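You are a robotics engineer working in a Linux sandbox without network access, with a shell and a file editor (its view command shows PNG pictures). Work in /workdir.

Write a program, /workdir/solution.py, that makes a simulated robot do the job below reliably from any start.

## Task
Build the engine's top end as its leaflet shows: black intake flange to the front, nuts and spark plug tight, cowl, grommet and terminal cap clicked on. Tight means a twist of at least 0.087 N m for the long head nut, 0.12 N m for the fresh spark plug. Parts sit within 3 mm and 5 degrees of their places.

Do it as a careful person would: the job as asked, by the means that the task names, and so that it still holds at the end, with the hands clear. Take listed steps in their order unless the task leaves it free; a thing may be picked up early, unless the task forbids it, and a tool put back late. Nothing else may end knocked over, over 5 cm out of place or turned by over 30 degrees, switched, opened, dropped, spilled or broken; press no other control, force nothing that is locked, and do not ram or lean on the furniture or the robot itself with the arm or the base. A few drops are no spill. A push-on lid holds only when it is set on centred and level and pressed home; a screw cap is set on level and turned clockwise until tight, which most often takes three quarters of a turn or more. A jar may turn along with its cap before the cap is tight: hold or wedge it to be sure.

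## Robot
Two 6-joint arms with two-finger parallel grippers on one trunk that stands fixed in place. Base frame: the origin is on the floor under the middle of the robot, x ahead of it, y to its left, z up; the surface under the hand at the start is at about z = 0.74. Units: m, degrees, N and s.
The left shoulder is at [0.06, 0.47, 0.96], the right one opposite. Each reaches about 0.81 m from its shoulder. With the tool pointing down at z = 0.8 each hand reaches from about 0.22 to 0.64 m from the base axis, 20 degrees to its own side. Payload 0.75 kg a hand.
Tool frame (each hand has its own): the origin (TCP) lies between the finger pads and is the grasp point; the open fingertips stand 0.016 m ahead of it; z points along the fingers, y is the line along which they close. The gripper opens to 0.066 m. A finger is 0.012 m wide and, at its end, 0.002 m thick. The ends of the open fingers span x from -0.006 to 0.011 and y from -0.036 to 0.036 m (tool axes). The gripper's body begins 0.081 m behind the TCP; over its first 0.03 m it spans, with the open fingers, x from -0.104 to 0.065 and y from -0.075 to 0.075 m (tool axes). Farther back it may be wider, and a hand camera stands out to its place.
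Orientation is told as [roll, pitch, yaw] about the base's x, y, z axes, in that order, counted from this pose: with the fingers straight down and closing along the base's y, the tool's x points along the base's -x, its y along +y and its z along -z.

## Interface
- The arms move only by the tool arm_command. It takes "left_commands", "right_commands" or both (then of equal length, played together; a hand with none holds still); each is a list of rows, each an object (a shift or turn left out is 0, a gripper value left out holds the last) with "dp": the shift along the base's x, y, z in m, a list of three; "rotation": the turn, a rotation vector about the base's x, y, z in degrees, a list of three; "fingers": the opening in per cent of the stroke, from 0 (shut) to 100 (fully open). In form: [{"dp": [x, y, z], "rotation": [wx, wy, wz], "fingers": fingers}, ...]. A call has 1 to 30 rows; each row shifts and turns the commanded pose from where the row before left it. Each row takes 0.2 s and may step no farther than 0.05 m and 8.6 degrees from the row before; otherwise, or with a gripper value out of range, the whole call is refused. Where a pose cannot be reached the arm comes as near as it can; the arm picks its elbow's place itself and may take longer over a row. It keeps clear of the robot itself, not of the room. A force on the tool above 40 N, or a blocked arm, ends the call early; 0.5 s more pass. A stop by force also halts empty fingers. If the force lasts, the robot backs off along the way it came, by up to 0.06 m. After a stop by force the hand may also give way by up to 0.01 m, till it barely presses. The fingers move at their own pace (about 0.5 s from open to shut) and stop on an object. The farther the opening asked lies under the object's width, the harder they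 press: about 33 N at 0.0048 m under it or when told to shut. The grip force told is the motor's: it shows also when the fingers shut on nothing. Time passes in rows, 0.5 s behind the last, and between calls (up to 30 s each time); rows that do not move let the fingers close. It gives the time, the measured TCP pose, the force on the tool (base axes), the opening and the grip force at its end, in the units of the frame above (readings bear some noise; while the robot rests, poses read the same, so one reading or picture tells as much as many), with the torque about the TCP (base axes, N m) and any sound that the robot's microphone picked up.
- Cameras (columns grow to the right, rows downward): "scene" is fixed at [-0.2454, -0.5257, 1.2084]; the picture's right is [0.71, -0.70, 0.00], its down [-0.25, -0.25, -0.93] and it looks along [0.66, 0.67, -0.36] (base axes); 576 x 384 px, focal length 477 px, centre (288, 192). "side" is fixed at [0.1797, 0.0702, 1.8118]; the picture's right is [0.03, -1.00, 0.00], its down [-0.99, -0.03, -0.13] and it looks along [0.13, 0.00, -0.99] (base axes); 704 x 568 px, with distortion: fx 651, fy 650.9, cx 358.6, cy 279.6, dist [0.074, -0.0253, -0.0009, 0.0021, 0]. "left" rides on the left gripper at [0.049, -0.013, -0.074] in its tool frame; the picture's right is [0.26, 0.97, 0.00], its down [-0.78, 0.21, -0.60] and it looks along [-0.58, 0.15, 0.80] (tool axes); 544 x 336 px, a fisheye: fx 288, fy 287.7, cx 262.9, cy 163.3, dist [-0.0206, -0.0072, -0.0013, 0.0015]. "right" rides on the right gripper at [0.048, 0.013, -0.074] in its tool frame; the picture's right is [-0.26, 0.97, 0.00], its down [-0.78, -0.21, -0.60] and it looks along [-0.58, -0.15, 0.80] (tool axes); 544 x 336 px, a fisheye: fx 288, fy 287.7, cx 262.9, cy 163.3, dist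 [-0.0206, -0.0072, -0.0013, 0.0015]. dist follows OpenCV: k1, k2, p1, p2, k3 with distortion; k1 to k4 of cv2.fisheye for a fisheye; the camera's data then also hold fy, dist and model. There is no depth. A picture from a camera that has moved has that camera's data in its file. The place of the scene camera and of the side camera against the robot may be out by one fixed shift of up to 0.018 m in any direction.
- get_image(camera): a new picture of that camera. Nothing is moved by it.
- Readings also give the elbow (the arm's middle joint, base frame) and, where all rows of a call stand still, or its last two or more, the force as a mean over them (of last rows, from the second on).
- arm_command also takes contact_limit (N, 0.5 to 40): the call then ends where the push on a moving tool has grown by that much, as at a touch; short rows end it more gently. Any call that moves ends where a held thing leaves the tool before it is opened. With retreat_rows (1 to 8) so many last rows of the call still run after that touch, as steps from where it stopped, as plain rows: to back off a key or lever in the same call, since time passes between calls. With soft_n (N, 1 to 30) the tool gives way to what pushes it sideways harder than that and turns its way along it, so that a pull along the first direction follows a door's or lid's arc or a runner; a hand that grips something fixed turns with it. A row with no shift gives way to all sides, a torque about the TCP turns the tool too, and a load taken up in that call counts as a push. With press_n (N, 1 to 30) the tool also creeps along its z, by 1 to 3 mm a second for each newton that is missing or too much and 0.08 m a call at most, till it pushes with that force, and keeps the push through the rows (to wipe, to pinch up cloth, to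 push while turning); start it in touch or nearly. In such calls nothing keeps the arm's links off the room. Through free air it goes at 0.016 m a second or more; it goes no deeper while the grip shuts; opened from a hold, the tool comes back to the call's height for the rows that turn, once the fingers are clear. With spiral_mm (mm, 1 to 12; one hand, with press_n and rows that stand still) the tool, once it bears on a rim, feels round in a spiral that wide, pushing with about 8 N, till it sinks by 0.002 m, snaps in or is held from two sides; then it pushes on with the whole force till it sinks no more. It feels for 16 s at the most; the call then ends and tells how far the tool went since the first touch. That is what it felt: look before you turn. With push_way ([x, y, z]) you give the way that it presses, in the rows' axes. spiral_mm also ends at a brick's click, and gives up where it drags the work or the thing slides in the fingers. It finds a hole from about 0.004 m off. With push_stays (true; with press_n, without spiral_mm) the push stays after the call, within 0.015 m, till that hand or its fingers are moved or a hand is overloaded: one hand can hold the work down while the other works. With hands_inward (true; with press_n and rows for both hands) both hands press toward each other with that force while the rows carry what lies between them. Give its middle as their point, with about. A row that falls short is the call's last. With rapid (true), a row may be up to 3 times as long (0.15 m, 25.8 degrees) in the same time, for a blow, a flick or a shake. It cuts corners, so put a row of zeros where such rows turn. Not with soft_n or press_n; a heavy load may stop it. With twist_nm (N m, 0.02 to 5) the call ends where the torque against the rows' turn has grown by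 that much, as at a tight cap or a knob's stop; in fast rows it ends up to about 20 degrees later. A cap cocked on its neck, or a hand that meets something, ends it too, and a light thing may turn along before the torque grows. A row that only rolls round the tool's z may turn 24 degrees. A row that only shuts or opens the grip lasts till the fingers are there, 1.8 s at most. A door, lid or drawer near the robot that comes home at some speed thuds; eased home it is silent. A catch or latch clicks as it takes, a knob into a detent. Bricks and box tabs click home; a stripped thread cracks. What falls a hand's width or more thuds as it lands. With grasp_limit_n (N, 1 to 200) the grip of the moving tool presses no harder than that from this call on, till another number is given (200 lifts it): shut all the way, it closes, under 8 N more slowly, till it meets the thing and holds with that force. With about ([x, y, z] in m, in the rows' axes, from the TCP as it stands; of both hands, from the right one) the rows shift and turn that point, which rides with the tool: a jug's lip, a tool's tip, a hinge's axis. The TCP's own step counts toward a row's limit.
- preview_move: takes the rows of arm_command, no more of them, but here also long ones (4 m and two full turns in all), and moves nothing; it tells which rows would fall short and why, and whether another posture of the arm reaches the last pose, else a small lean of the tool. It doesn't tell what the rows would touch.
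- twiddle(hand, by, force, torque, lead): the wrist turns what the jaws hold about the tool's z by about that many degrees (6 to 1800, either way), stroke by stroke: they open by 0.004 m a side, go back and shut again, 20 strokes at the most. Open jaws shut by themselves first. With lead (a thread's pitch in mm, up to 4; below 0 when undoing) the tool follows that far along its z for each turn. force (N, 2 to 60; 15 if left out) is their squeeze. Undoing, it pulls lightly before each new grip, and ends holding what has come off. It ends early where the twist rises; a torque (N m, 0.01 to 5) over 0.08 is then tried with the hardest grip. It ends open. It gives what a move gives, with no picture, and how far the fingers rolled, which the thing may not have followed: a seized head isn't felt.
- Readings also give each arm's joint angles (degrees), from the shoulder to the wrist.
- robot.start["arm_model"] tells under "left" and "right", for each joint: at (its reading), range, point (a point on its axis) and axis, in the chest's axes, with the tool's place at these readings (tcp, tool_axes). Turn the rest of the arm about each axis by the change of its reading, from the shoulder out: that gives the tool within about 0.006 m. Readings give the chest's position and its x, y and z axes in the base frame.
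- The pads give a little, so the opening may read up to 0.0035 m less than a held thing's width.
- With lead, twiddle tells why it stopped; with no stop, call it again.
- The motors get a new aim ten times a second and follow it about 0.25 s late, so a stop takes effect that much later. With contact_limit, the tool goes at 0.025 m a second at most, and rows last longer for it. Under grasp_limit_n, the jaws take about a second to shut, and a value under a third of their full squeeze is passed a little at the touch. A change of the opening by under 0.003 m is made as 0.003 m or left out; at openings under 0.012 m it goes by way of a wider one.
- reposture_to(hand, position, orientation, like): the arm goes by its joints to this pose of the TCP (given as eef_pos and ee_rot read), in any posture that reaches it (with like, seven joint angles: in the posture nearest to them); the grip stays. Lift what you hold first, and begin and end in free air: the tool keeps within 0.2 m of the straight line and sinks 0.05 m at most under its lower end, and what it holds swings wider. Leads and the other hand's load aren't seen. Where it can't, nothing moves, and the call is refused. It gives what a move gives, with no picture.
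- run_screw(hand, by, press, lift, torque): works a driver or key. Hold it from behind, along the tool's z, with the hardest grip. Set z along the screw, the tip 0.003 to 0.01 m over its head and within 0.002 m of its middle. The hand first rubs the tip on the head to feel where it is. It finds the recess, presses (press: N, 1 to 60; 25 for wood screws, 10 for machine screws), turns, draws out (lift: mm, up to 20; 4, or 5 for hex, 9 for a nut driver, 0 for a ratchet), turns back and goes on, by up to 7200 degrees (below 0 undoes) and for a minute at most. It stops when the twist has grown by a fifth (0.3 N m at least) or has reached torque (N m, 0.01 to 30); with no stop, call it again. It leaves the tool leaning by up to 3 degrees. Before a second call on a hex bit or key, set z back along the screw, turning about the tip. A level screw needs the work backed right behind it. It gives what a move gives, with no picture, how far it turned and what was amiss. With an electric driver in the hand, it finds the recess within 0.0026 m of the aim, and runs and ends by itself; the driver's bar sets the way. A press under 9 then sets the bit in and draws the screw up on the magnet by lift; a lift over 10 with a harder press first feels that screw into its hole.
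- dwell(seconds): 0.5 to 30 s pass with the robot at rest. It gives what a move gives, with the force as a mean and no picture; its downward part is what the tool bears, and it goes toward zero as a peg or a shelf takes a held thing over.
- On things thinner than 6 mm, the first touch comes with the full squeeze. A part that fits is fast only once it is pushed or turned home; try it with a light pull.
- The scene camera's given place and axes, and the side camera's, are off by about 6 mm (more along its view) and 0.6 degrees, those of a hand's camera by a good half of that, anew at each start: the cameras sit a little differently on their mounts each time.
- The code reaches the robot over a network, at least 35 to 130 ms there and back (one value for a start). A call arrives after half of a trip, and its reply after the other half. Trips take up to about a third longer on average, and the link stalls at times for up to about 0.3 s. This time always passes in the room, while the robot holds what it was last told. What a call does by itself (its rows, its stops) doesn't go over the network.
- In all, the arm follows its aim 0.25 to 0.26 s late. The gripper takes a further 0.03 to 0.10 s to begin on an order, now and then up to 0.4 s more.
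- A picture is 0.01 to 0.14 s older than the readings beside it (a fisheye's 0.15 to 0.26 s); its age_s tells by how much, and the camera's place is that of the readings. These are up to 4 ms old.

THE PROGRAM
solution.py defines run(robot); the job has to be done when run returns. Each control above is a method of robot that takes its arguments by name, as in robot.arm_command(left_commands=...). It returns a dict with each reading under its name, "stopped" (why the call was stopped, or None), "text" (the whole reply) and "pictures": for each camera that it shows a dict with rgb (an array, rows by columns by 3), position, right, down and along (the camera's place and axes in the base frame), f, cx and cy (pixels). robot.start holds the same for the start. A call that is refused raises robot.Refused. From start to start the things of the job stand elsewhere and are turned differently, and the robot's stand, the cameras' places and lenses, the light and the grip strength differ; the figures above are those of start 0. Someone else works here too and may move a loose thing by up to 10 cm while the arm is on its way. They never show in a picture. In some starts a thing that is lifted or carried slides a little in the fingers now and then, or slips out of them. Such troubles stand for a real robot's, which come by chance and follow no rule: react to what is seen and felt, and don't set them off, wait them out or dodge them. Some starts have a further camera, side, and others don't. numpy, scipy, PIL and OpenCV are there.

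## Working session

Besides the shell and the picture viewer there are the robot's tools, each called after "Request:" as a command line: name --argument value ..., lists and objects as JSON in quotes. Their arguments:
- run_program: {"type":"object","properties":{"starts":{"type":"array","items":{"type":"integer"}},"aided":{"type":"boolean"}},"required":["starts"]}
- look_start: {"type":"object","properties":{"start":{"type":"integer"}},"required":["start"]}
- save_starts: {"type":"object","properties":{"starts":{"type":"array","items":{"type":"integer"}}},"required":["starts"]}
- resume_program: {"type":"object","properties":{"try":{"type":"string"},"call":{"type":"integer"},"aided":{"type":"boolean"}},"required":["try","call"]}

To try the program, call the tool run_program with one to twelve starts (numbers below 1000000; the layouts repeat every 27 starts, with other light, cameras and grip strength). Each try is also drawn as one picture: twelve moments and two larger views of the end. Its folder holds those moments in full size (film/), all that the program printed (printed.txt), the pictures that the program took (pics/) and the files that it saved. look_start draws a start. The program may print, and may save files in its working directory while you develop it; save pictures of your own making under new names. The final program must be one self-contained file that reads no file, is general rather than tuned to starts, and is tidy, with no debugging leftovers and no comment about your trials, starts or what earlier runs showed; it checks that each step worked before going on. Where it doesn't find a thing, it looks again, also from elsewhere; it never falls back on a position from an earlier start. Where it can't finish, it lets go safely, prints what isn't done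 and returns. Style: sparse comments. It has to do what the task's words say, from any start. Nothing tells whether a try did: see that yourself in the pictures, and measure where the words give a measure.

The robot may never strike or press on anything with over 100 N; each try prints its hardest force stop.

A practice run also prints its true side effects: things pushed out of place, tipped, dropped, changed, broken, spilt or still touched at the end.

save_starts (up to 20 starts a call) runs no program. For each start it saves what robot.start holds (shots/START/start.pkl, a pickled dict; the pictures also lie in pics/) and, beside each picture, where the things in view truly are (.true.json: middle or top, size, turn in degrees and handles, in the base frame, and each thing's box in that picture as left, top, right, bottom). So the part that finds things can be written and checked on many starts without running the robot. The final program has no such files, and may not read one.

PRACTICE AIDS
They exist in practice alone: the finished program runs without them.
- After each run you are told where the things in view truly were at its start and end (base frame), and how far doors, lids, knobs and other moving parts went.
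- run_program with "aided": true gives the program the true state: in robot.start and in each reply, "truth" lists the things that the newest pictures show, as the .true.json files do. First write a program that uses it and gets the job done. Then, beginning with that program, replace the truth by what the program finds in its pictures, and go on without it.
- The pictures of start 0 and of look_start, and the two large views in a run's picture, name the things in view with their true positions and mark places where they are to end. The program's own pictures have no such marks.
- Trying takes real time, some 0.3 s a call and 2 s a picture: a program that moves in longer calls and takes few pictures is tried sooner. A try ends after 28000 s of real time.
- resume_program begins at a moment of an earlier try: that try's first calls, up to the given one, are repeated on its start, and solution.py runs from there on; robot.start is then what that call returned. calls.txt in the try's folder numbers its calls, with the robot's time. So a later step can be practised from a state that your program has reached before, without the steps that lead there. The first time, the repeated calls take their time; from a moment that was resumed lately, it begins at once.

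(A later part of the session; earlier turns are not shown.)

```bash
cd /workdir/w; cat src/c_parts.py src/j_bench.py src/k_plan.py
```

```text
# ---------------------------------------------------------------- the hand and the engine

LENS_RIM = 1.02
TIP = np.array([3.0, 0.0, 16.75])
WIDE = 66.0


def finger_solids(gap, show=''):
    """Each finger is a wedge under a thick root; its pad leans in toward the tip."""
    out = []
    for s in (1, -1):
        def section(x0, x1, y0, y1):
            return rectangle(x1 - x0, y1 - y0, x=(x0 + x1) / 2, y=s * (gap + y0 + y1) / 2)
        waist = section(-23.6, 15.2, 5.3, 25.2)
        out.append(Solid(waist, -52, 0, section(-4.75, 4.7, 0.1, 2.8), show=show, place=shift(*TIP)))
        out.append(Solid(section(-31, 27, 7, 30), -72, -52, waist, show='', place=shift(*TIP)))
    return out


def finger_lines(gap):
    """The edges of the fingers that their own camera sees."""
    def pad(x, slope, back):
        return [x + slope * back, gap / 2 + 0.07 + 0.101 * back, -back]

    def flank(back):
        return [4.69 + 0.2026 * back, gap / 2 + 2.79 + 0.431 * back, -back]
    lines = [(pad(-4.76, -0.362, 2), pad(-4.76, -0.362, 58), 22), (flank(2), flank(50), 22),
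             (pad(-2.8, 0, 0), pad(2.7, 0, 0), 8), (pad(6.1, 0, 71.8), pad(17.1, 0, 71.8), 6),
             (pad(-4.91, 0.2026, 28), pad(-4.91, 0.2026, 58), 10), (pad(5.36, -0.364, 28), pad(5.36, -0.364, 50), 8)]
    return Wires([(TIP + np.multiply(a, [1, s, 1]), TIP + np.multiply(b, [1, s, 1]), n) for a, b, n in lines for s in (1, -1)])


STUDS = 20.0 * np.array([(1, 1), (-1, 1), (-1, -1), (1, -1)])
DECK, PISTON_TOP, STUD_TOP = 81.85, 109.95, 156.0
CRANK = shift(z=46) @ turn('y', 90)
CRANKCASE = Shape(
    Solid(rectangle(111.3, 131.4, x=9.8), 0.7, 5, pitch=4),
    Solid(rectangle(56.4, 60.4, 6), DECK - 8, DECK, holes=[(0, 0, 18.45)], show='thc'),
    Solid(rectangle(62, 62), 5, DECK - 6, show=''),
    Solid(rectangle(44, 96), 5, 14, show=''),
    rod(16.78, DECK - 8, PISTON_TOP, show='tsc'),
    rod(42, 28, 61, place=CRANK, show=''), rod(18, -44, -28, place=CRANK, show=''), rod(7, -60, -44, place=CRANK, show=''),
    *[rod(2.53, DECK, STUD_TOP, x=x, y=y, show='ts', pitch=2.5) for x, y in STUDS],
    *[rod(4.75, 5, 9.7, x=9.8 + 46.15 * a, y=56 * b, pitch=4) for a in (1, -1) for b in (1, -1)])


# ---------------------------------------------------------------- the parts

def tool_pose(point, azimuth, tilt, roll=0.0):
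    """The tool at a point, leaning by tilt from straight down so that it points along the azimuth."""
    return shift(*point) @ turn('z', azimuth) @ turn('y', -np.asarray(tilt)) @ turn('z', roll) @ DOWN


def grips(point, width, azimuths=(0,), bite=5.0, tilts=range(-60, 61, 6), dislike=0):
    """Ways to hold a part at a point that lies bite behind the fingertips: pose of the tool, width and cost."""
    return [(tool_pose(point, azimuth, tilt) @ shift(*[0, 0, bite] - TIP), width, dislike + abs(tilt) * (0.3 if tilt > 0 else 0.45))
            for azimuth in azimuths for tilt in tilts]


def pinches(width, azimuth, dislike):
    """Ways to take a thin part off a surface, with the fingertips' lower corner on that surface."""
    out = []
    for tilt in range(-42, 43, 6):
        side, inset = np.copysign(1, tilt), min(4.7, 33 / (abs(tilt) + 0.1) - 0.3)
        tool = tool_pose((-side * inset, 0, 0.4), 0, tilt) @ shift(*-TIP - [side * 4.7, 0, 0])
        out.append((turn('z', azimuth) @ tool, width, dislike + 1.5 * abs(tilt)))
    return out


def stud_holes(radius):
    return [(x, y, radius) for x, y in STUDS]


class Kind:
    """A sort of thing, in a frame at the middle of its foot.

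    It looks the same when turned by period (0: round) or, if it flips, upside down. It may stand at any of the levels,
    or lie with its axis at the height lies. sure is the share of its edges that has to show.
    """

    def __init__(self, name, period, *solids, tint, sure, count=1, squeeze=200, ways=(), flips=False, lies=None, levels=(0,)):
        self.name, self.period, self.squeeze, self.flips, self.lies = name, period, squeeze, flips, lies
        self.tint, self.sure, self.count = np.array(tint), sure, count
        self.shape = Shape(*solids)
        self.height, self.radius = float(self.shape.corners[:, 2].max()), float(norm(self.shape.corners[:, :2]).max())
        if ways:
            self.tools, self.widths, self.costs = map(np.array, zip(*ways))
        self.twins = self.turns = turn('z', np.arange(0, 360, period or 15))
        if flips:
            self.twins = np.r_[self.turns, shift(z=self.height) @ turn('x', 180) @ self.turns]
        yaws = np.arange(0, period or 1, min(20, 300 / self.radius))
        self.rests = [shift(z=z) @ turn('z', yaw) for z in levels for yaw in yaws]
        if lies:
            self.rests += [self.lying(yaw) for yaw in range(0, 180 if flips else 360, 12)]

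    def lying(self, yaw):
        return shift(z=self.lies) @ turn('z', yaw) @ turn('y', 90) @ turn('z', 30) @ shift(z=-self.height / 2)


STEEP = range(-108, 109, 6)
RIB = 15.0
BORE = [(0, 0, 17.13)] + stud_holes(3.47)
INTAKE = shift(z=24) @ turn('y', -90)

BASE_GASKET = Kind(
    'base gasket', 180,
    Solid(rectangle(55.8, 59.8, 6), 0, 1.5, holes=[(0, 0, 19.1)] + stud_holes(3.75)),
    ways=grips((0, 0, 0.7), 60, bite=8, dislike=4) + grips((0, 0, 0.7), 56, [90], 8) + pinches(60, 0, 30) + pinches(56, 90, 30),
    squeeze=6, levels=(0, RIB), tint=(0, -0.5, -0.1), sure=0.6)
BARREL = Kind(
    'barrel', 360,
    Solid(rectangle(58.1, 64, 7.5), 1.9, 47.8, holes=BORE, show='tbsc'),
    Solid(rectangle(53.8, 53.8, 5.9), 47.8, 48, holes=BORE, show='thc'),
    Solid(rectangle(21.6, 27.3, 3), 29, 34.2, place=INTAKE, show='ts'), rod(5.5, 34.2, 34.3, place=INTAKE, show='t'),
    ways=grips((0, 0, 42), 58, [90, 270], 4) + grips((0, 24, 41), 16, [0, 180], 6, dislike=15)
    + grips((0, -24, 41), 16, [0, 180], 6, dislike=15),
    tint=(-0.15, -0.03, 0.09), sure=0.52)
COPPER_GASKET = Kind(
    'copper gasket', 180,
    Solid(rectangle(53.9, 53.9, 6), 0, 1, holes=[(0, 0, 17.6)] + stud_holes(3.75)),
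    ways=grips((0, 0, 0.5), 54, [0, 90], 8) + pinches(54, 0, 30) + pinches(54, 90, 30),
    squeeze=6, levels=(0, RIB), tint=(-0.2, 0.25, -0.17), sure=0.6)
HEAD = Kind(
    'head', 180,
    Solid(rectangle(58, 64, 7.2), 2.2, 13.8, holes=stud_holes(3.62), show='tbshc'), Solid(rectangle(54, 54, 6), 0, 2.2, show=''),
    rod(11.3, 13.8, 27.2, show='ts'), rod(8, 27.2, 27.25, holes=[(0, 0, 7.07)], show='hc'),
    ways=grips((0, 0, 22.5), 22, range(0, 180, 15), 4), tint=(-0.15, -0.04, 0.11), sure=0.5)
WASHER = Kind(
    'washer', 0,
    rod(6.95, 0, 1.6, holes=[(0, 0, 3.46)], show='th', pitch=1),
    ways=grips((0, 0, 0.8), 14, bite=4) + pinches(14, 0, 15),
    count=4, squeeze=12, flips=True, levels=(0, 6, RIB), tint=(0, -0.03, 0.13), sure=0.62)
WASHER.rests += [shift(z=10.5) @ turn('z', yaw) @ turn('x', 42) for yaw in range(0, 360, 90)]
NUT = Kind(
    'nut', 60,
    Solid(polygon(10, 6), 0, 16, holes=[(0, 0, 2.97)], show='tbshc', pitch=1),
    ways=grips((0, 0, 11), 10, bite=3, tilts=STEEP) + grips((0, 0, 11), 11.5, [30], 3, STEEP, dislike=10),
    count=4, flips=True, lies=5.0, tint=(-0.25, 0.08, -0.35), sure=0.4)
PLUG = Kind(
    'spark plug', 60,
    rod(6.65, 0, 7.85, show='bs'), rod(8.95, 7.85, 11.9, show='bs'), Solid(polygon(18.9, 6), 11.9, 19, show='tbsc'),
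    rod(7.35, 19, 25.8, 5.3, show='s'), rod(5.3, 25.8, 36.9, show='ts'), rod(2.85, 39, 45.1, show='ts'),
    ways=grips((0, 0, 16.5), 19, bite=3, tilts=STEEP) + grips((0, 0, 16.5), 21.8, [30], 3, STEEP, dislike=15)
    + grips((0, 0, 32), 10.6, [0, 30], 4, STEEP, dislike=25),
    lies=9.5, levels=(0, 4.7), tint=(-0.1, 0, 0.07), sure=0.44)
COWL = Kind(
    'cowl', 180,
    Solid(rectangle(64.8, 70.9, 9.1), 0, 32.7, holes=[(0, 0, 14.7)], show='tbs'), rod(18.8, 32.7, 43, holes=[(0, 0, 14.7)], show='tshc'),
    *[Solid(rectangle(43.5, 3, y=y), 32.6, 32.7, show='t') for y in (-30.1, -24.05, 24.05, 30.1)],
    ways=grips((0, 0, 39.5), 37.6, range(0, 180, 15), 3), tint=(-0.9, 0.84, 0.2), sure=0.5)
GROMMET = Kind(
    'grommet', 0,
    rod(20.9, 6.6, 13.4, holes=[(0, 0, 11.7)], show='tbs'), rod(20.9, 13.4, 15, 18.3, holes=[(0, 0, 11.7)], show='th'),
    rod(14.5, 0, 6.6, holes=[(0, 0, 11.8)], show='bsh'),
    ways=grips((0, 0, 11), 41.8, bite=2.5), squeeze=10, tint=(-1.05, 0, 0.08), sure=0.55)
CAP = Kind(
    'terminal cap', 0,
    rod(8.7, 0, 30, show='bs'), rod(8.7, 30, 32.5, 6.4, show='tbs'), rod(8, 0, 0.1, holes=[(0, 0, 6)], show='hc'),
    ways=grips((0, 0, 23), 17.4, bite=4, tilts=STEEP), lies=8.7, tint=(-0.45, 0.42, -0.45), sure=0.6)

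RACK_RIBS, RAIL_RIBS = (-66, -22, 22, 66), (-60, -30, 30, 60)
RACK = Kind(
    'washer rack', 180,
    Solid(rectangle(24, 160), 0, 6, show='tsc'), *[Solid(rectangle(24, 8.4, y=y), 6, RIB, show='tsc') for y in RACK_RIBS],
    tint=(-0.2, 0.1, -0.09), sure=0.46)
RAILS = Kind(
    'gasket rails', 180,
    Solid(rectangle(40, 160), 0, 6, show='tsc'), *[Solid(rectangle(40, 8, y=y), 6, RIB, show='tsc') for y in RAIL_RIBS],
    tint=(-0.2, 0.1, -0.12), sure=0.36)
BLOCK = Kind('plug block', 90, Solid(rectangle(34, 34), 0, 15.6, show='tbsc'), tint=(-0.4, 0.13, -0.14), sure=0.55)

KINDS = BARREL, COWL, BASE_GASKET, COPPER_GASKET, HEAD, GROMMET, RAILS, RACK, BLOCK, CAP, PLUG, NUT, WASHER
SHARES_GROUND = {RAILS: (BASE_GASKET, COPPER_GASKET), BASE_GASKET: (RAILS,), COPPER_GASKET: (RAILS,), PLUG: (BLOCK,), WASHER: (RACK, RAILS)}


class Part(Frame):
    def __init__(self, kind, pose):
        super().__init__(pose, kind.shape)
        self.kind, self.mounted, self.staged, self.doubted = kind, False, False, False

    @property
    def middle(self):
        return carry(self.pose, [0, 0, self.kind.height / 2])

    @property
    def foot(self):
        return self.pose[2, 3]


class Seat:
    """Where a part goes. On the way down it has to pass gates, each from an upper height of its foot to a lower."""

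    def __init__(self, kind, z, gates, clear=STUD_TOP, xy=(0, 0), drop=0.0, lead=None):
        self.kind, self.pose, self.gates, self.clear, self.drop, self.lead = kind, shift(*xy, z), gates, clear, drop, lead
        self.z, self.part, self.done, self.clicks = z, None, False, 0


def seats():
    head, plate, plug_top = DECK + 50.5, DECK + 64.5, 198.0
    crosswise = STUDS[[0, 2, 1, 3]]
    return [Seat(BASE_GASKET, DECK, [(STUD_TOP, 150)], drop=7.5),
            Seat(BARREL, DECK + 1.5, [(STUD_TOP, 148), (PISTON_TOP, 103)]),
            Seat(COPPER_GASKET, DECK + 49.5, [(STUD_TOP, 149)], drop=10),
            Seat(HEAD, head, [(STUD_TOP, 149)]),
            *[Seat(WASHER, plate, [(STUD_TOP, 152)], xy=xy, drop=5.7) for xy in crosswise],
            *[Seat(NUT, plate + 1.6, [(STUD_TOP, 152)], xy=xy, drop=6.4, lead=1.0) for xy in crosswise],
            Seat(PLUG, 152.8, [(160, 155)], clear=165, drop=5, lead=1.25),
            Seat(COWL, 136.2, [(146.5, 141)], clear=plug_top, drop=1),
            Seat(GROMMET, 174, [(179.2, 176)], clear=plug_top, drop=2),
            Seat(CAP, 182, [(plug_top, 191)], clear=plug_top, drop=1.7)]


# ---------------------------------------------------------------- the table

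class Bench:
    """What is known of the table, and the looks that keep it known."""
    WHOLE = [(x, y) for ys in ((80, 210, 340), (-40, -150, -260)) for i, x in enumerate((-160, -30, 100)) for y in ys[::(-1) ** i]]

    def __init__(self, rig):
        self.rig, self.engine, self.things = rig, Frame(np.eye(4), CRANKCASE), []
        self.unknown, self.unseen = np.ones((2,) + GROUND.shape[:2], bool)
        self.last_seen = {}
        x = np.arange(Relief.SIZE[0]) + Relief.CORNER[0]
        self.floor = np.tile(np.clip(2.3 * (x[:, None] - 140), 70, 280), Relief.SIZE[1]).astype(np.float32)

    def bodies(self, without=()):
        return [self.engine] + [p for p in self.things if p.parent is None and p not in without]

    def stack(self):
        return [self.engine] + [p for p in self.things if p.mounted]

    def loose(self, *kinds):
        return [p for p in self.things if p.kind in kinds and not p.mounted]

    def relief(self, without=()):
        return Relief(self.bodies(without), self.floor)

    def forget(self, part):
        self.last_seen[part.kind] = part.middle[:2]
        self.things.remove(part)

    def park(self, arm):
        if np.abs(arm.q - arm.parked).max() > 3:
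            travel(arm, arm.parked, self.relief())

    def vantage(self, arm, target, distance, elevation, azimuth, relief):
        """Takes the best picture of the target that the arm can, the azimuth counted from its own side."""
        azimuth += heading(target - arm.base[:3, 3])
        poses, grid = camera_poses(arm, target, distance + np.array([0, 20, 45, 80, 130]), np.arange(20, 91, 5),
                                   azimuth + np.arange(-45, 46, 15), [0])
        Q = arm.calibration.joints(poses)
        cost = norm((grid - [distance, elevation, azimuth, 0]) / [2, 1, 1.5, 1]) + 999 * (joint_margin(Q) < 4)
        best = np.argsort(cost)[:min(150, (cost < 999).sum())]
        if len(best):
            best = best[(relief.reach_depth(arm, Q[best], 8) == 0) & (apart(arm, Q[best], self.rig.other(arm)) > 20)]
        for i in best[:40]:
            eye = carry(poses[i], arm.mount[:3, 3])
            if norm(target[:2]) < 50 or not any(hidden(body, target[None], eye).any() for body in self.stack()):
                travel(arm, Q[i], relief)
                return arm.look()
        return None

    def learn(self, view):
        """Improves an arm's calibration by a view that shows enough of the engine."""
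        stack, hand = self.stack(), view.hand.local
        if sum(len(view.outline(body, stack)) for body in stack) > 120:
            support, information = fit_view(view, stack, reach=8)
            if support > 0.6:
                view.arm.calibration.learn(view.q, view.hand.local, information)
                view.arm.trust(view)
                return True
        view.hand.local = hand
        return False

    def survey(self, spots, distance=280):
        """Looks down on these spots and takes in what stands round them."""
        views, relief = [], self.relief()
        for arm in self.rig.arms:
            mine = [spot for spot in spots if (spot[1] > 20) == (arm.side == 'left')]
            if mine:
                self.park(self.rig.other(arm))
                arm.fingers(WIDE)
            for i, spot in enumerate(mine):
                view = self.vantage(arm, np.r_[spot, 0.0], distance, 85, 30 * (-1) ** i, relief)
                if view:
                    self.learn(view)
                    views.append(view)
        for view in views:
            view.hand.local = view.arm.calibration.hand(view.q)
        self.take_in(views, np.min([norm(GROUND - spot) for spot in spots], 0) < 0.5 * distance)

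    def take_in(self, views, area):
        seen, taken = footprints(views)
        self.unknown = np.where(seen & (area | self.unseen), taken, self.unknown) & ~covered([self.engine], 6)
        self.unseen &= ~seen
        ground = taken & area & on_table(self.unknown)
        for kind in KINDS:
            missing = kind.count - sum(p.kind is kind for p in self.things)
            if missing:
                below = self.loose(*SHARES_GROUND.get(kind, ()))
                free = (ground | covered(below) & area) & ~covered(self.bodies(below), 4)
                surface = Relief(below, np.full(Relief.SIZE, -0.01, np.float32))

                def allowed(part):
                    return ((kind.radius > 15 or free[cell(part.middle)]) and (kind is not WASHER or rests_on(part, surface))
                            and has_its_colour(part, nearest_views(views, part.middle, 3)))
                found = detect(kind, placements(kind, free), views, self.bodies(), allowed, missing)
                log('found', kind.name, [(round(s, 2), np.round(p.middle), round(lean(p.pose))) for s, p in found])
                for _, thing in found:
                    if kind in (RAILS, RACK, BLOCK):
                        thing.local = shift(*thing.pose[:2, 3]) @ turn('z', heading(thing.pose[:, 0]))
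                    self.things.append(thing)
        self.unknown = without_shadows(self.unknown, covered(self.bodies(), 8))
        self.floor = clutter_heights(self.unknown, self.rig.left.base[0, 3] + 116)

    def searches(self, kind):
        """Ever more thorough sets of spots to look at, each with the distance to look from."""
        if kind in self.last_seen:
            yield self.last_seen.pop(kind) + 60 * np.array([(-1, -1), (-1, 1), (1, 1), (1, -1)]), 260
        yield self.WHOLE, 280
        count, _, stats, middles = cv2.connectedComponentsWithStats(opened(self.unknown, 2).astype(np.uint8))
        spots = [Relief.CORNER + CELL * middles[i, ::-1] for i in range(1, count) if 15 < stats[i, cv2.CC_STAT_AREA] < 2500]
        spots = sorted(spots, key=norm)[:8] + [carry(p.pose, [0, y, 0])[:2] for p in self.loose(*SHARES_GROUND.get(kind, ())) for y in (-45, 45)]
        for spot in spots:
            yield spot + 12 * np.array([(-1, 0), (0, 1), (1, 0)]), 170
        yield np.add(self.WHOLE, 45), 240

    def find(self, kind):
        """The loose parts of a kind, searched for where none is known."""
        for spots, distance in () if self.loose(kind) else self.searches(kind):
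            self.survey(spots, distance)
            if self.loose(kind):
                break
        return self.loose(kind)

    def examine(self, arm, part):
        """Takes close looks at a resting part and finds its pose anew."""
        kind, relief = part.kind, self.relief()
        self.park(self.rig.other(arm))
        arm.fingers(WIDE)
        views = [self.vantage(arm, part.middle, 135 + kind.radius, *way, relief) for way in ((55, 40), (80, -20))]
        views = [view for view in views if view]
        poses = [part.pose] + [shift(*part.middle[:2]) @ rest for rest in kind.rests]
        surface = Relief(self.bodies([part]), np.full(Relief.SIZE, -0.01, np.float32))
        found = detect(kind, poses, views, self.bodies([part]), lambda p: kind is not WASHER or rests_on(p, surface))
        log('examine', kind.name, arm.side, [(round(s, 2), p.middle - part.middle, round(lean(p.pose))) for s, p in found], error_of(found and found[0][1] or part))
        if not found:
            shot(views, [part], part)
            self.forget(part)
            raise Trouble(f'the {kind.name} is no longer where it was')
        part.local = found[0][1].local
        fit(part, views, neighbours(self.bodies(), part.middle), spread(3, [2, 2, 1]))
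        shot(views, [part], part)
        if kind is BARREL:
            self.find_intake(arm, part, views, relief)
        return views

    def find_intake(self, arm, barrel, views, relief):
        evidence = intake_evidence(barrel, views, self.bodies())
        for side in 0, 180, 35, 215, -35, 145:
            azimuth = wrapped(heading(barrel.pose[:, 0]) + side - heading(barrel.middle - arm.base[:3, 3]))
            if abs(evidence) < 0.25 and abs(azimuth) < 115:
                view = self.vantage(arm, barrel.middle, 180, 40, azimuth, relief)
                evidence += intake_evidence(barrel, [view] if view else [], self.bodies())
        log('intake', evidence)
        if evidence < 0:
            barrel.local = barrel.local @ turn('z', 180)


# ---------------------------------------------------------------- choosing grips

def effort(arm, tools, widths, rise, near, far):
    """The cost of having the tool at each of these poses, and of lifting it from there.

    The fingers must not reach into the relief near and should keep some way from the relief far.
    """
    Q = arm.calibration.joints(tools)
    margin = np.minimum(joint_margin(Q), joint_margin(arm.calibration.joints(shift(z=rise) @ tools)))
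    cost = np.maximum(12 - margin, 0) ** 1.5 * 0.6 + np.maximum(np.abs(Q[..., 3]) - 45, 0) * 0.1 + np.abs(Q[..., 5]) * 0.02
    cost = np.where((margin > 0) & (tools[..., 2, 2] < -0.2), cost, np.inf)
    for width in np.unique(widths):
        at = np.isfinite(cost) & (widths == width)
        if at.any():
            points = carry(tools[at], finger_skin(min(round(width) + 7, WIDE), 4))
            cost[at] += (15 * near.depth(points, 0) + 2 * far.depth(points, 2) + 0.6 * far.depth(points, 6)
                         + 6 * near.arm_depth(arm, Q[at]) + 0.6 * near.arm_depth(arm, Q[at], 10))
    return cost


def over_a_stroke(cost):
    """For costs at turns of 15 degrees: the worst on the way from each to 60 degrees clockwise of it."""
    return np.max([np.roll(cost, k, 0) for k in range(5)], 0)


EVERY_15 = turn('z', np.arange(0, 360, 15))


class Planner:
    """Finds the cheapest way to bring a part to its seat, at once or by setting it down for a new grip."""
    REGRIP = 35

    def __init__(self, bench, part, seat):
        self.bench, self.part, self.seat, self.kind = bench, part, seat, part.kind
        self.clear = bench.relief([part])

    def at_seat(self, arm, tools, widths):
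        """The poses that the seat allows, and the cost of each with each of these grips."""
        seat, bench = self.seat, self.bench
        pose = shift(z=seat.drop) @ seat.pose
        poses = pose @ (EVERY_15 if seat.lead else self.kind.turns)
        near = Relief(bench.bodies([self.part]) + [Part(self.kind, pose)] * (self.kind.radius > 15), bench.floor)
        far = self.clear if self.kind.radius < 15 else bench.relief([self.part] + bench.stack())
        cost = effort(arm, poses[:, None] @ tools, widths, seat.clear + 16 - pose[2, 3], near, far)
        return poses, over_a_stroke(cost) if seat.lead else cost

    def at_rest(self, arm):
        poses = self.part.pose @ self.kind.twins
        near = self.bench.relief() if self.kind.radius > 15 else self.clear
        return effort(arm, poses[:, None] @ self.kind.tools, self.kind.widths, 40, near, self.clear) + self.kind.costs

    def stages(self):
        """Places to set the part down, each as the poses that come to the same."""
        kind, bench = self.kind, self.bench
        if kind.height < 3:
            ribs = {RACK: RACK_RIBS, RAILS: RAIL_RIBS} if kind is WASHER else {RAILS: (-45, 45)}
            others = [p for p in bench.things if p is not self.part and p.kind not in (RACK, RAILS)]
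            for pose in (holder.pose @ shift(0, y, RIB) for holder in bench.loose(*ribs) for y in ribs[holder.kind]):
                if all(norm(p.middle - pose[:3, 3]) > p.kind.radius + kind.radius + 6 for p in others):
                    yield shift(*pose[:3, 3]) @ turn('z', heading(pose[:, 0])) @ kind.turns
            if kind is not WASHER:
                return
        room = cv2.distanceTransform((self.clear.heights < 1).astype(np.uint8), cv2.DIST_L2, 3)
        for x, y in np.ndindex(5, 10):
            points = square_grid(24, 8).reshape(-1, 2).astype(int) + (55 * x - 150, 60 * y - 260)
            gaps = room[tuple((points - Relief.CORNER).T)]
            if gaps.max() > kind.radius + 28:
                spot = shift(*points[np.minimum(gaps, kind.radius + 50).argmax()])
                yaws = range(0, 360, 45) if kind is BARREL else (0, 30) if kind.period == 60 else (0,)
                yield from (spot @ turn('z', yaw) @ kind.turns for yaw in yaws)
                if kind.lies and not kind.flips:
                    yield from (spot @ kind.lying(yaw) @ kind.turns for yaw in range(0, 360, 60))

    def at_stage(self, arm, poses, tools, widths):
        return effort(arm, poses[:, None] @ tools, widths, 30, self.clear, self.clear)

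    def first_leg(self):
        """The cost of the whole way, and for its first leg the arm, the grip, the part's twin and the stage, if any."""
        arms, kind = self.bench.rig.arms, self.kind
        start = np.array([self.at_rest(arm) for arm in arms])
        end = np.array([self.at_seat(arm, kind.tools, kind.widths)[1].min(0) for arm in arms])
        options = [(start.min(1) + end, None)]
        if options[0][0].min() > self.REGRIP + 15:
            for poses in self.stages():
                middle = np.array([self.at_stage(arm, poses, kind.tools, kind.widths).min(0) for arm in arms])
                options.append((start.min(1) + middle + (middle + kind.costs + end).min() + self.REGRIP, poses))
        cost, stage = min(options, key=lambda option: option[0].min())
        side, way = np.unravel_index(cost.argmin(), cost.shape)
        log('plan', kind.name, arms[side].side, 'cost %.0f direct %.0f' % (cost.min(), options[0][0].min()), 'pick %.0f' % start[side, :, way].min(), 'way', way, 'w', kind.widths[way], 'tilt %.0f' % lean(kind.tools[way] @ DOWN), '' if stage is None else 'stage %s lean %.0f' % (stage[0, :3, 3].round(), lean(stage[0])))
        return cost.min(), arms[side], way, kind.twins[start[side, :, way].argmin()], stage
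```

```bash
cd /workdir/w; cat src/b_solid.py src/d_vision.py src/g_find.py
```

```text
# ---------------------------------------------------------------- solids

def circle(radius, x=0.0, y=0.0, count=None):
    count = count or int(np.clip(4 * round(radius * 0.5 + 2), 12, 40))
    a = np.arange(count) * 2 * np.pi / count
    return np.c_[x + radius * np.cos(a), y + radius * np.sin(a)]


def polygon(across_flats, count):
    a = (np.arange(count) + 0.5) * 2 * np.pi / count + np.pi / 2
    return across_flats / 2 / np.cos(np.pi / count) * np.c_[np.cos(a), np.sin(a)]


def rectangle(length, width, radius=0.0, x=0.0, y=0.0):
    out = []
    for k, (sx, sy) in enumerate([(1, 1), (-1, 1), (-1, -1), (1, -1)]):
        a = np.radians(90 * k + np.linspace(0, 90, 5 if radius else 1))
        out.append(np.c_[x + sx * (length / 2 - radius) + radius * np.cos(a),
                         y + sy * (width / 2 - radius) + radius * np.sin(a)])
    return np.concatenate(out)


class Solid:
    """A convex outline drawn up from z0 to z1, with round holes.

    show picks the edges that a camera can rely on: t(op), b(ottom), s(ides), h(ole rims), c(reases).
    """

    def __init__(self, outline, z0, z1, top=None, holes=(), show='tbsh', place=np.eye(4), pitch=2.0):
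        top = outline if top is None else top
        low, high = np.c_[outline, np.full(len(outline), z0)], np.c_[top, np.full(len(top), z1)]
        side = unit(np.cross(np.roll(low + high, -1, 0) - low - high, high - low))
        up = np.tile([0.0, 0, 1], (len(low), 1))
        self.place, self.holes, self.z0, self.z1 = place, list(holes), z0, z1
        self.back = inverse(place)
        self.normals = np.r_[side, up[:1], -up[:1]]
        self.levels = np.r_[(side * low).sum(1), z1, -z0]
        self.corners = carry(place, np.r_[low, high])
        self.middle = np.r_[low, high].mean(0)
        self.radius = norm(np.r_[low, high] - self.middle).max()
        lines = []
        if 't' in show:
            lines.append((high, np.roll(high, -1, 0), up, side))
        if 'b' in show:
            lines.append((low, np.roll(low, -1, 0), -up, side))
        if 's' in show:
            lines.append((low, high, np.roll(side, 1, 0), side))
        for x, y, r in self.holes if 'h' in show else []:
            rim = circle(r, x, y)
            wall = unit(np.c_[[x, y] - (rim + np.roll(rim, -1, 0)) / 2, np.zeros(len(rim))])
            for z, face in (z1, 1.0), (z0, -1.0):
                ring = np.c_[rim, np.full(len(rim), z)]
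                lines.append((ring, np.roll(ring, -1, 0), 0 * wall + [0, 0, face], wall))
        self.edges = np.zeros((0, 13))
        for a, b, first, second in lines:
            count = np.maximum(1, np.round(norm(b - a) / pitch)).astype(int)
            i = np.repeat(np.arange(len(a)), count)
            t = np.concatenate([(np.arange(n) + 0.5) / n for n in count])[:, None]
            crease = ('c' in show) & ((first * second).sum(1) < 0.8)
            axes = [v[i] @ place[:3, :3].T for v in (unit(b - a), first, second)]
            self.edges = np.r_[self.edges, np.c_[carry(place, a[i] + t * (b - a)[i]), *axes, crease[i]]]

    def hides(self, points, eye, grow=-0.2):
        P, eye = carry(self.back, points), carry(self.back, eye)
        way = unit(eye - P)
        along = np.maximum(((self.middle - P) * way).sum(1), 0)
        near = np.flatnonzero(norm(P + along[:, None] * way - self.middle) < self.radius + max(grow, 0) * 2)
        out = np.zeros(len(P), bool)
        if len(near):
            P, way = P[near], way[near]
            rate = way @ self.normals.T + 1e-9
            t = (self.levels + grow - P @ self.normals.T) / rate
            enter = np.maximum(np.where(rate < 0, t, -1e9).max(1), 0)
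            leave = np.minimum(np.where(rate > 0, t, 1e9).min(1), norm(eye - P))
            hit = enter < leave
            for x, y, r in self.holes:
                ends = [norm((P + s[:, None] * way)[:, :2] - [x, y]) for s in (enter, np.maximum(leave, enter))]
                hit &= np.maximum(*ends) > r - grow
            out[near] = hit
        return out


def rod(radius, z0, z1, top_radius=None, x=0.0, y=0.0, **options):
    low = circle(radius, x, y)
    return Solid(low, z0, z1, circle(top_radius or radius, x, y, len(low)), **options)


class Shape:
    def __init__(self, *solids, margin=-0.2):
        self.solids, self.margin = solids, margin
        self.edges = np.concatenate([s.edges for s in solids])
        self.corners = np.concatenate([s.corners for s in solids])

    def facing(self, eye):
        """Which edge points lie on an outline, or on a crease that faces the eye."""
        look = eye - self.edges[:, :3]
        a, b = (look * self.edges[:, 6:9]).sum(1) > 0, (look * self.edges[:, 9:12]).sum(1) > 0
        return np.flatnonzero((a != b) | (a & (self.edges[:, 12] > 0)))

    def hides(self, points, eye):
        out = np.zeros(len(points), bool)
        for solid in self.solids:
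            out |= solid.hides(points, eye, self.margin)
        return out


class Wires(Shape):
    """Bare lines, each given by its ends and its number of points."""

    def __init__(self, lines):
        self.solids = ()
        self.edges = np.array([np.r_[a + (b - a) * (i + 0.5) / n, unit(b - a), 0, 0, 1, 0, 0, -1, 1]
                               for a, b, n in lines for i in range(n)])


class Frame:
    """A pose that pictures may refine, in a parent frame or in the world, and the shape that rides on it."""

    def __init__(self, local, shape=None, parent=None):
        self.local, self.shape, self.parent = local.copy(), shape, parent

    @property
    def pose(self):
        return self.local if self.parent is None else self.parent.pose @ self.local

    def chain(self):
        return [self] + (self.parent.chain() if self.parent else [])


def hidden(body, points, eye):
    back = inverse(body.pose)
    return body.shape.hides(carry(back, points), carry(back, eye))


# ---------------------------------------------------------------- pictures

def sample(image, uv):
    uv = uv.astype(np.float32)
    return cv2.remap(image, uv[..., 0], uv[..., 1], cv2.INTER_CUBIC, borderMode=cv2.BORDER_REPLICATE)


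class View:
    """A hand camera's picture, with the frames of the hand and the camera when it was taken."""
    BINS, PAD = 8, 70

    def __init__(self, picture, hand, mount, gap):
        self.rgb = np.ascontiguousarray(picture['rgb'])
        self.focal = np.array([picture['f'], picture.get('fy', picture['f'])])
        self.centre = np.array([picture['cx'], picture['cy']])
        self.bend = np.r_[np.asarray(picture['dist'])[3::-1], 1.0]
        self.size = np.array(self.rgb.shape[1::-1])
        self.hand, self.gap = Frame(hand), gap
        self.camera = Frame(mount, parent=self.hand)
        self.tone = cv2.GaussianBlur(np.sqrt(self.rgb.astype(np.float32) + 8) * 16, (0, 0), 0.6)
        self.clear = self.clear_of_fingers()

    @property
    def eye(self):
        return self.camera.pose[:3, 3]

    def project(self, points):
        X = carry(inverse(self.camera.pose), points)
        r = norm(X[..., :2]) + 1e-9
        angle = np.arctan2(r, X[..., 2])
        return X[..., :2] * (angle * np.polyval(self.bend, np.minimum(angle, 1.4) ** 2) / r)[..., None] * self.focal + self.centre

    def ray(self, uv):
        x = (np.asarray(uv, float) - self.centre) / self.focal
        angle = r = norm(x)[..., None] + 1e-9
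        for _ in range(5):
            angle = r / np.polyval(self.bend, angle ** 2)
        return np.concatenate([x / r * np.sin(angle), np.cos(angle)], -1) @ self.camera.pose[:3, :3].T

    def on_level(self, uv, z):
        way = self.ray(uv)
        return self.eye + way * (z - self.eye[2]) / np.minimum(way[..., 2:], -1e-3)

    @cached_property
    def tints(self):
        """Brightness, redness and blueness of each pixel as logarithms, counted from those of the table."""
        rgb = np.log(cv2.GaussianBlur(self.rgb.astype(np.float32), (0, 0), 0.8) + 6)
        v, u = np.nonzero(self.clear[::6, ::6])
        x, y, _ = self.on_level(6 * np.c_[u, v], 0).T
        table = (np.abs(x + 30) < 180) & (np.abs(y - 30) < 330)
        r, g, b = np.moveaxis(rgb - np.median(rgb[6 * v, 6 * u][table | (table.sum() < 80)], 0), -1, 0)
        return np.stack([g, r - g, b - g], -1)

    @cached_property
    def bare(self):
        """Where the picture shows the bare table: wide, smooth patches of its colour."""
        tone = cv2.GaussianBlur(self.tone, (0, 0), 0.9)
        slope = norm(np.concatenate([cv2.Sobel(tone, -1, 1, 0), cv2.Sobel(tone, -1, 0, 1)], -1)) / 8
        light, red, blue = np.moveaxis(self.tints, -1, 0)
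        smooth = self.clear & (slope < max(2.2, 3 * np.median(slope[self.clear])))
        smooth &= (np.abs(red) < 0.2) & (np.abs(blue) < 0.25) & (light > -0.9)
        smooth = cv2.morphologyEx(smooth.astype(np.uint8), cv2.MORPH_OPEN, np.ones((5, 5), np.uint8))
        labels = cv2.connectedComponents(smooth, connectivity=4)[1]
        area = np.bincount(labels.ravel())
        table = (area > 1500) & (np.abs(np.bincount(labels.ravel(), (blue - red).ravel())) < 0.12 * area)
        return cv2.dilate(table[labels] * smooth, np.ones((3, 3), np.uint8)) > 0

    def clear_of_fingers(self):
        mask = np.zeros(self.size[::-1], np.uint8)
        for solid in finger_solids(self.gap):
            a, b = solid.corners[:, None], solid.corners[None]
            points = np.concatenate([(a + t * (b - a)).reshape(-1, 3) for t in (0, 0.25, 0.5)])
            uv = self.project(carry(self.hand.pose, points))
            cv2.fillConvexPoly(mask, cv2.convexHull(np.round(uv).astype(np.int32)), 1)
        mask = cv2.dilate(mask, np.ones((5, 5), np.uint8))
        v, u = np.indices(mask.shape)
        mask[norm((np.stack([u, v], -1) - self.centre) / self.focal) > LENS_RIM] = 1
        mask[:3] = mask[-3:] = mask[:, :3] = mask[:, -3:] = 1
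        return mask == 0

    def at(self, image, uv):
        i = np.clip(np.round(uv).astype(int), 0, self.size - 1)
        return image[i[..., 1], i[..., 0]]

    def shows(self, uv):
        return self.at(self.clear, uv)

    def outline(self, body, blockers=()):
        """The body's edge points that this camera should see, as rows of point and tangent in the body's frame."""
        T = body.pose
        edges = body.shape.edges[body.shape.facing(carry(inverse(T), self.eye))]
        edges = edges[self.shows(self.project(carry(T, edges[:, :3])))]
        for other in [body] + [b for b in blockers if b is not body]:
            back = inverse(other.pose)
            edges = edges[~other.shape.hides(carry(back @ T, edges[:, :3]), carry(back, self.eye))]
        return edges[:, :6]

    def across(self, T, edges):
        """World points, their pixels, the edges' normals in the picture and the pixel shift along these per mm."""
        P, tangent = carry(T, edges[:, :3]), edges[:, 3:6] @ T[:3, :3].T
        side = unit(np.cross(P - self.eye, tangent))
        uv, ahead, aside = self.project(np.stack([P, P + 0.1 * tangent, P + 0.1 * side]))
        normal = unit(ahead - uv)[:, ::-1] * [1, -1]
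        return P, uv, normal, side * ((aside - uv) * normal).sum(1)[:, None] / 0.1

    def find_edges(self, uv, normal, reach):
        """Distance along each normal to the likeliest edge, and how much that edge counts."""
        steps = np.arange(-reach - 1, reach + 1.01, 0.5)
        line = uv[:, None] + steps[:, None] * normal[:, None]
        tangent = (normal[:, ::-1] * [1, -1])[:, None]
        a, b, c = (sample(self.tone, line + k * tangent) for k in (-1, 0, 1))
        mean = (a + b + c) / 3
        G = norm(mean[:, 2:] - mean[:, :-2])
        straight = G[:, 1:-1] > 0.9 * norm(c - a)[:, 2:-2]
        peak = (G[:, 1:-1] >= G[:, 2:]) & (G[:, 1:-1] >= G[:, :-2]) & straight
        merit = peak * np.sqrt(G[:, 1:-1]) * np.exp(-0.5 * (steps[2:-2] / (0.8 * reach)) ** 2)
        rows, i = np.arange(len(uv)), merit.argmax(1) + 1
        before, top, after = G[rows, i - 1], G[rows, i], G[rows, i + 1]
        distance = steps[i + 1] + np.clip(0.25 * (before - after) / (before - 2 * top + after - 1e-9), -0.5, 0.5)
        return distance, (merit.max(1) > 0) * np.clip((top - 3) / 10, 0, 1)

    @cached_property
    def maps(self):
        """For each edge direction, how near every pixel is to such an edge, in per cent."""
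        gx, gy = cv2.Sobel(self.tone, -1, 1, 0) / 8, cv2.Sobel(self.tone, -1, 0, 1) / 8
        xx, yy, xy = (gx * gx).sum(2), (gy * gy).sum(2), (gx * gy).sum(2)
        strength, angle = np.sqrt(xx + yy), 0.5 * np.arctan2(2 * xy, xx - yy)
        v, u = np.indices(strength.shape)
        here, step = np.stack([u, v], -1), np.stack([np.cos(angle), np.sin(angle)], -1)
        ridge = (strength >= sample(strength, here + step)) & (strength >= sample(strength, here - step))
        edge = ridge * np.clip((strength - 2.5) / 7, 0, 1) * self.clear
        maps = []
        for k in range(self.BINS):
            match = edge * np.clip(3 * np.cos(2 * angle - 2 * np.pi * k / self.BINS) - 1.6, 0, 1)
            near = cv2.GaussianBlur(cv2.dilate(match.astype(np.float32), np.ones((2, 2), np.uint8), anchor=(0, 0)), (0, 0), 0.9)
            maps.append(np.pad(100 * np.where(self.clear, near, 0.15), self.PAD, constant_values=15))
        return np.array(maps).astype(np.uint8)

    def matches(self, T, edges, shifts):
        """How well an outline matches the picture at each of these shifts, in pixels."""
        _, uv, normal, _ = self.across(T, edges[::len(edges) // 160 + 1])
        k = np.round(np.arctan2(normal[:, 1], normal[:, 0]) / np.pi * self.BINS).astype(int) % self.BINS
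        u, v = (np.clip(np.floor(uv).astype(int), 0, self.size - 1) + self.PAD).T
        du, dv = np.moveaxis(np.clip(np.round(shifts).astype(int), -self.PAD, self.PAD), -1, 0)
        _, rows, columns = self.maps.shape
        return self.maps.ravel()[((k * rows + v) * columns + u) + (dv * columns + du)[..., None]].mean(-1) / 100


def square_grid(reach, step=1.0):
    steps = step * np.arange(-int(reach / step), int(reach / step) + 1)
    return np.stack(np.meshgrid(steps, steps, indexing='ij'), -1)


def refine(pairs, free, blockers=(), reaches=(4, 3, 2, 1.5, 1.5)):
    """Moves the free frames till, for each pair of a view and a body, the body's edges lie on the picture's.

    free maps a frame to (expected pose, spread of its six nudges). Gives the share of each body's edge
    points that each view confirms, with their number, and the information that the pictures hold.
    """
    frames = list(free)
    bodies = list(dict.fromkeys([body for _, body in pairs] + list(blockers)))
    support = {}
    for step, reach in enumerate(reaches):
        if step % 2 == 0:
            outlines = {(view, body): view.outline(body, bodies) for view, body in pairs}
        H, g = np.zeros((6 * len(frames),) * 2), np.zeros(6 * len(frames))
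        for (view, body), edges in outlines.items():
            support[view, body] = 0.0, len(edges)
            if len(edges) < 4:
                continue
            P, uv, normal, slope = view.across(body.pose, edges)
            distance, trust = view.find_edges(uv, normal, reach)
            J = np.zeros((len(P), len(g)))
            for i, frame in enumerate(frames):
                sign = (frame in body.chain()) - (frame in view.camera.chain())
                if sign:
                    axes = frame.parent.pose[:3, :3] if frame.parent else np.eye(3)
                    J[:, 6 * i:6 * i + 6] = sign * np.c_[np.radians(np.cross(P - frame.pose[:3, 3], slope)) @ axes, slope @ axes]
            weight = trust / (1 + (distance / (0.3 * reach)) ** 2) / (0.4 * reach) ** 2
            H += J.T @ (J * weight[:, None])
            g += J.T @ (weight * distance)
            support[view, body] = np.mean((trust > 0.15) & (np.abs(distance) < 0.8)), len(edges)
        if frames:
            prior = np.concatenate([np.asarray(free[f][1], float) ** -2 for f in frames])
            drift = np.concatenate([offset(f.local, free[f][0]) for f in frames])
            d = np.linalg.solve(H + np.diag(prior), g - prior * drift)
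            for i, frame in enumerate(frames):
                frame.local = nudged(frame.local, d[6 * i:6 * i + 6])
    return support, H


def spread(degrees, mm):
    return np.r_[np.broadcast_to(degrees, 3), np.broadcast_to(mm, 3)]


def share(support):
    shares, counts = np.array(list(support.values())).T
    return shares @ counts / max(counts.sum(), 1)


# ---------------------------------------------------------------- finding things

CELL = 2
GROUND = np.stack(np.meshgrid(*[np.arange(c, c + n, CELL) for c, n in zip(Relief.CORNER, Relief.SIZE)], indexing='ij'), -1)


def cell(point):
    return tuple(np.clip(np.round((point[:2] - Relief.CORNER) / CELL).astype(int), 0, np.array(GROUND.shape[:2]) - 1))


def footprints(views):
    """The cells of the table that the views show, and those of them where something stands."""
    seen, bare = np.zeros((2,) + GROUND.shape[:2])
    for view in views:
        near = norm(GROUND - view.eye[:2]) < 330
        points = np.c_[GROUND[near], np.full(near.sum(), 3)]
        uv, weight = view.project(points), norm(points - view.eye) ** -2.0
        seen[near] += weight * view.shows(uv)
        bare[near] += weight * view.at(view.bare, uv)
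    return seen > 0, (seen > 0) & (bare <= 0.35 * seen)


def covered(bodies, margin=0):
    mask = np.zeros(GROUND.shape[:2], np.uint8)
    for body in bodies:
        for solid in body.shape.solids:
            cells = (carry(body.pose, solid.corners)[:, :2] - Relief.CORNER) / CELL
            cv2.fillConvexPoly(mask, cv2.convexHull(np.round(cells[:, ::-1]).astype(np.int32)), 1)
    return widened(mask, margin // CELL) > 0


def nearest_views(views, point, count):
    around = point + np.r_[np.eye(3), -np.eye(3)] * 4
    views = sorted(views, key=lambda view: norm(view.eye - point))
    return list(islice((view for view in views if view.shows(view.project(around)).all()), count))


def neighbours(bodies, point, reach=130):
    return [body for body in bodies if norm(body.pose[:2, 3] - point[:2]) < reach]


def play(kind):
    return min(7 + kind.radius / 5, 14)


def slid(part, views, blockers):
    """Slides a part over the table to where its edges match the views best. Gives that match."""
    grid = square_grid(play(part.kind), play(part.kind) / 11)
    total, count = np.zeros(grid.shape[:2], np.float32), 10
    for view in views:
        edges = view.outline(part, blockers)
        if len(edges) > 8:
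            here, *moved = view.project(part.middle + [[0, 0, 0], [1, 0, 0], [0, 1, 0]])
            scores = view.matches(part.pose, edges, grid @ (moved - here)).astype(np.float32)
            total += len(edges) * (scores + cv2.dilate(scores, np.ones((3, 3), np.uint8))) / 2
            count += len(edges)
    part.local = shift(*grid.reshape(-1, 2)[total.argmax()]) @ part.local
    return total.max() / count


def fit(part, views, blockers, loose, reach=0, anchors=()):
    """Fits a resting part to the views. Gives the share of its edges that they confirm."""
    free = {view.hand: (view.hand.local, spread(0.12, 0.5)) for view in views}
    free[part] = part.local, loose
    pairs = dict.fromkeys((view, body) for view in views for body in [part, *anchors])
    support, _ = refine(pairs, free, blockers, (9, 7, 6, 5)[4 - reach:] + (4, 3, 2, 1.5, 1.5))
    return share({pair: value for pair, value in support.items() if pair[1] is part})


def has_its_colour(part, views):
    """Whether the middling colour just inside a part's edges is that of its kind."""
    tints = [np.zeros((1, 3))]
    for view in views:
        edges = view.outline(part)
        P = carry(part.pose, edges[:, :3])
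        side = unit(np.cross(P - view.eye, edges[:, 3:] @ part.pose[:3, :3].T))
        P = np.r_[P + 1.5 * side, P - 1.5 * side]
        tints.append(view.at(view.tints, view.project(P[hidden(part, P + 60 * unit(P - view.eye), view.eye)])))
    wanted = part.kind.tint
    return (np.abs(np.median(np.concatenate(tints), 0) - wanted) < [0.7, 0.15, 0.12] + [0, 0.3, 0.45] * np.abs(wanted)).all()


def intake_evidence(barrel, views, blockers):
    """Above 0 where the views show the orange intake port on the side where the barrel's frame has it."""
    total = 0.0
    for side in 1, -1:
        port = carry(barrel.pose, [(-34.5 * side, y, 24 + z) for y, z in circle(2, count=4)])
        for view in views:
            facing, uv = unit(view.eye - port[0]) @ barrel.pose[:3, 0] * -side, view.project(port)
            if facing > 0.3 and view.shows(uv).all() and not any(hidden(b, port, view.eye).any() for b in blockers if b is not barrel):
                _, red, blue = view.at(view.tints, uv).mean(0)
                total += side * facing * np.clip(red - blue - 0.35, -0.3, 0.6)
    return total


def placements(kind, ground):
    """Every way that a thing of this kind could rest on these cells, roughly."""
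    half = int(max(kind.radius, kind.height) / CELL) + 2
    i, j = cell(np.zeros(2))
    for rest in kind.rests:
        outline = covered([Part(kind, rest)])[i - half:i + half + 1, j - half:j + half + 1].astype(np.float32)
        cover = cv2.filter2D(ground.astype(np.float32), -1, outline / outline.sum(), borderType=cv2.BORDER_CONSTANT)
        points, cover = GROUND[cover > 0.5], cv2.GaussianBlur(cover, (0, 0), 2)[cover > 0.5]
        while len(points):
            point = points[cover.argmax()]
            yield shift(*point) @ rest
            others = np.abs(points - point).max(1) > 1.3 * play(kind)
            others &= (cover > cover.max() - 0.1) | (norm(points - point) > 0.8 * half * CELL)
            points, cover = points[others], cover[others]


def rests_on(part, relief):
    """Whether a part would lie on what is under it, neither sunk into it nor in the air."""
    points = carry(part.pose, part.shape.corners * [0.6, 0.6, 1])
    return relief.depth(points, 0) < 2.5 and relief.depth(points - [0, 0, 4], 0) > 0


def detect(kind, poses, views, bodies, allowed, count=1):
    """The best things of this kind that the views show near these poses, each with the share of its edges that show."""
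    slides = []
    for pose in poses:
        part = Part(kind, pose)
        score = slid(part, nearest_views(views, part.middle, 3), neighbours(bodies, part.middle, 90) * (kind is RAILS))
        slides.append((score, part))
    fitted, hands = [], [view.hand.local for view in views]
    for _, part in sorted(slides, key=lambda s: -s[0])[:100 * count]:
        if len(fitted) < 6 + 5 * count and sum(norm(part.middle - other.middle) < 8 for _, other in fitted) < 5 and allowed(part):
            seen_by = nearest_views(views, part.middle, 4)
            loose = spread([6, 6, 5] if kind.height < 3 else [1.5, 1.5, 5], [3, 3, 0.6])
            fitted.append((fit(part, seen_by, neighbours(bodies, part.middle), loose) if seen_by else 0, part))
            for view, hand in zip(views, hands):
                view.hand.local = hand
    best = []
    for support, part in sorted(fitted, key=lambda f: -f[0]):
        if support > kind.sure and all(norm((part.middle - other.middle)[:2]) > 1.5 * kind.radius for _, other in best):
            best.append((support, part))
    return best[:count]


def opened(mask, radius):
    disc = cv2.getStructuringElement(cv2.MORPH_ELLIPSE, (2 * (radius // CELL) + 1,) * 2)
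    return cv2.morphologyEx(mask.astype(np.uint8), cv2.MORPH_OPEN, disc) > 0


def without_shadows(taken, known):
    """The taken cells but for the known ones and the scraps that hang on to these."""
    labels = cv2.connectedComponents(opened(taken & ~known, 4).astype(np.uint8))[1]
    scraps = np.unique(labels[widened(known.astype(np.uint8), 2) > 0])
    scraps = scraps[(scraps > 0) & (np.bincount(labels.ravel())[scraps] < 300)]
    return taken & ~known & ~np.isin(labels, scraps)


def behind_the_rim(taken):
    x, y = np.moveaxis(GROUND, -1, 0)
    rim = (taken[:, np.abs(y[0]) < 300].mean(1) > 0.8) & (x[:, 0] < -180)
    return x > x[rim, 0].max(initial=-999)


def on_table(taken):
    """The cells that belong neither to the table's surroundings nor to a leaflet."""
    vast = cv2.morphologyEx(taken.astype(np.uint8), cv2.MORPH_OPEN, np.ones((41, 61), np.uint8))
    return (widened(vast, 7) == 0) & behind_the_rim(taken)


def clutter_heights(unknown, body_front):
    """Heights to keep above, for cells that hold unknown things: wider things count as higher, and leaflets lean back."""
    x = GROUND[..., 0]
    things = (opened(unknown, 4) & behind_the_rim(unknown)).astype(np.uint8)
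    heights = np.where(things, np.minimum(8 + 2.3 * CELL * cv2.distanceTransform(things, cv2.DIST_L2, 3), 60), -0.5)
    walls = cv2.morphologyEx(things * (x > 100), cv2.MORPH_CLOSE, np.ones((1, 41), np.uint8))
    walls = np.maximum.accumulate(cv2.morphologyEx(walls, cv2.MORPH_OPEN, np.ones((11, 61), np.uint8)), 0)
    heights = np.where(walls, np.clip(2.3 * CELL * np.cumsum(walls, 0), heights, 280), heights)
    heights[x < body_front] = 98
    return np.kron(heights, np.ones((CELL, CELL))).astype(np.float32)
```

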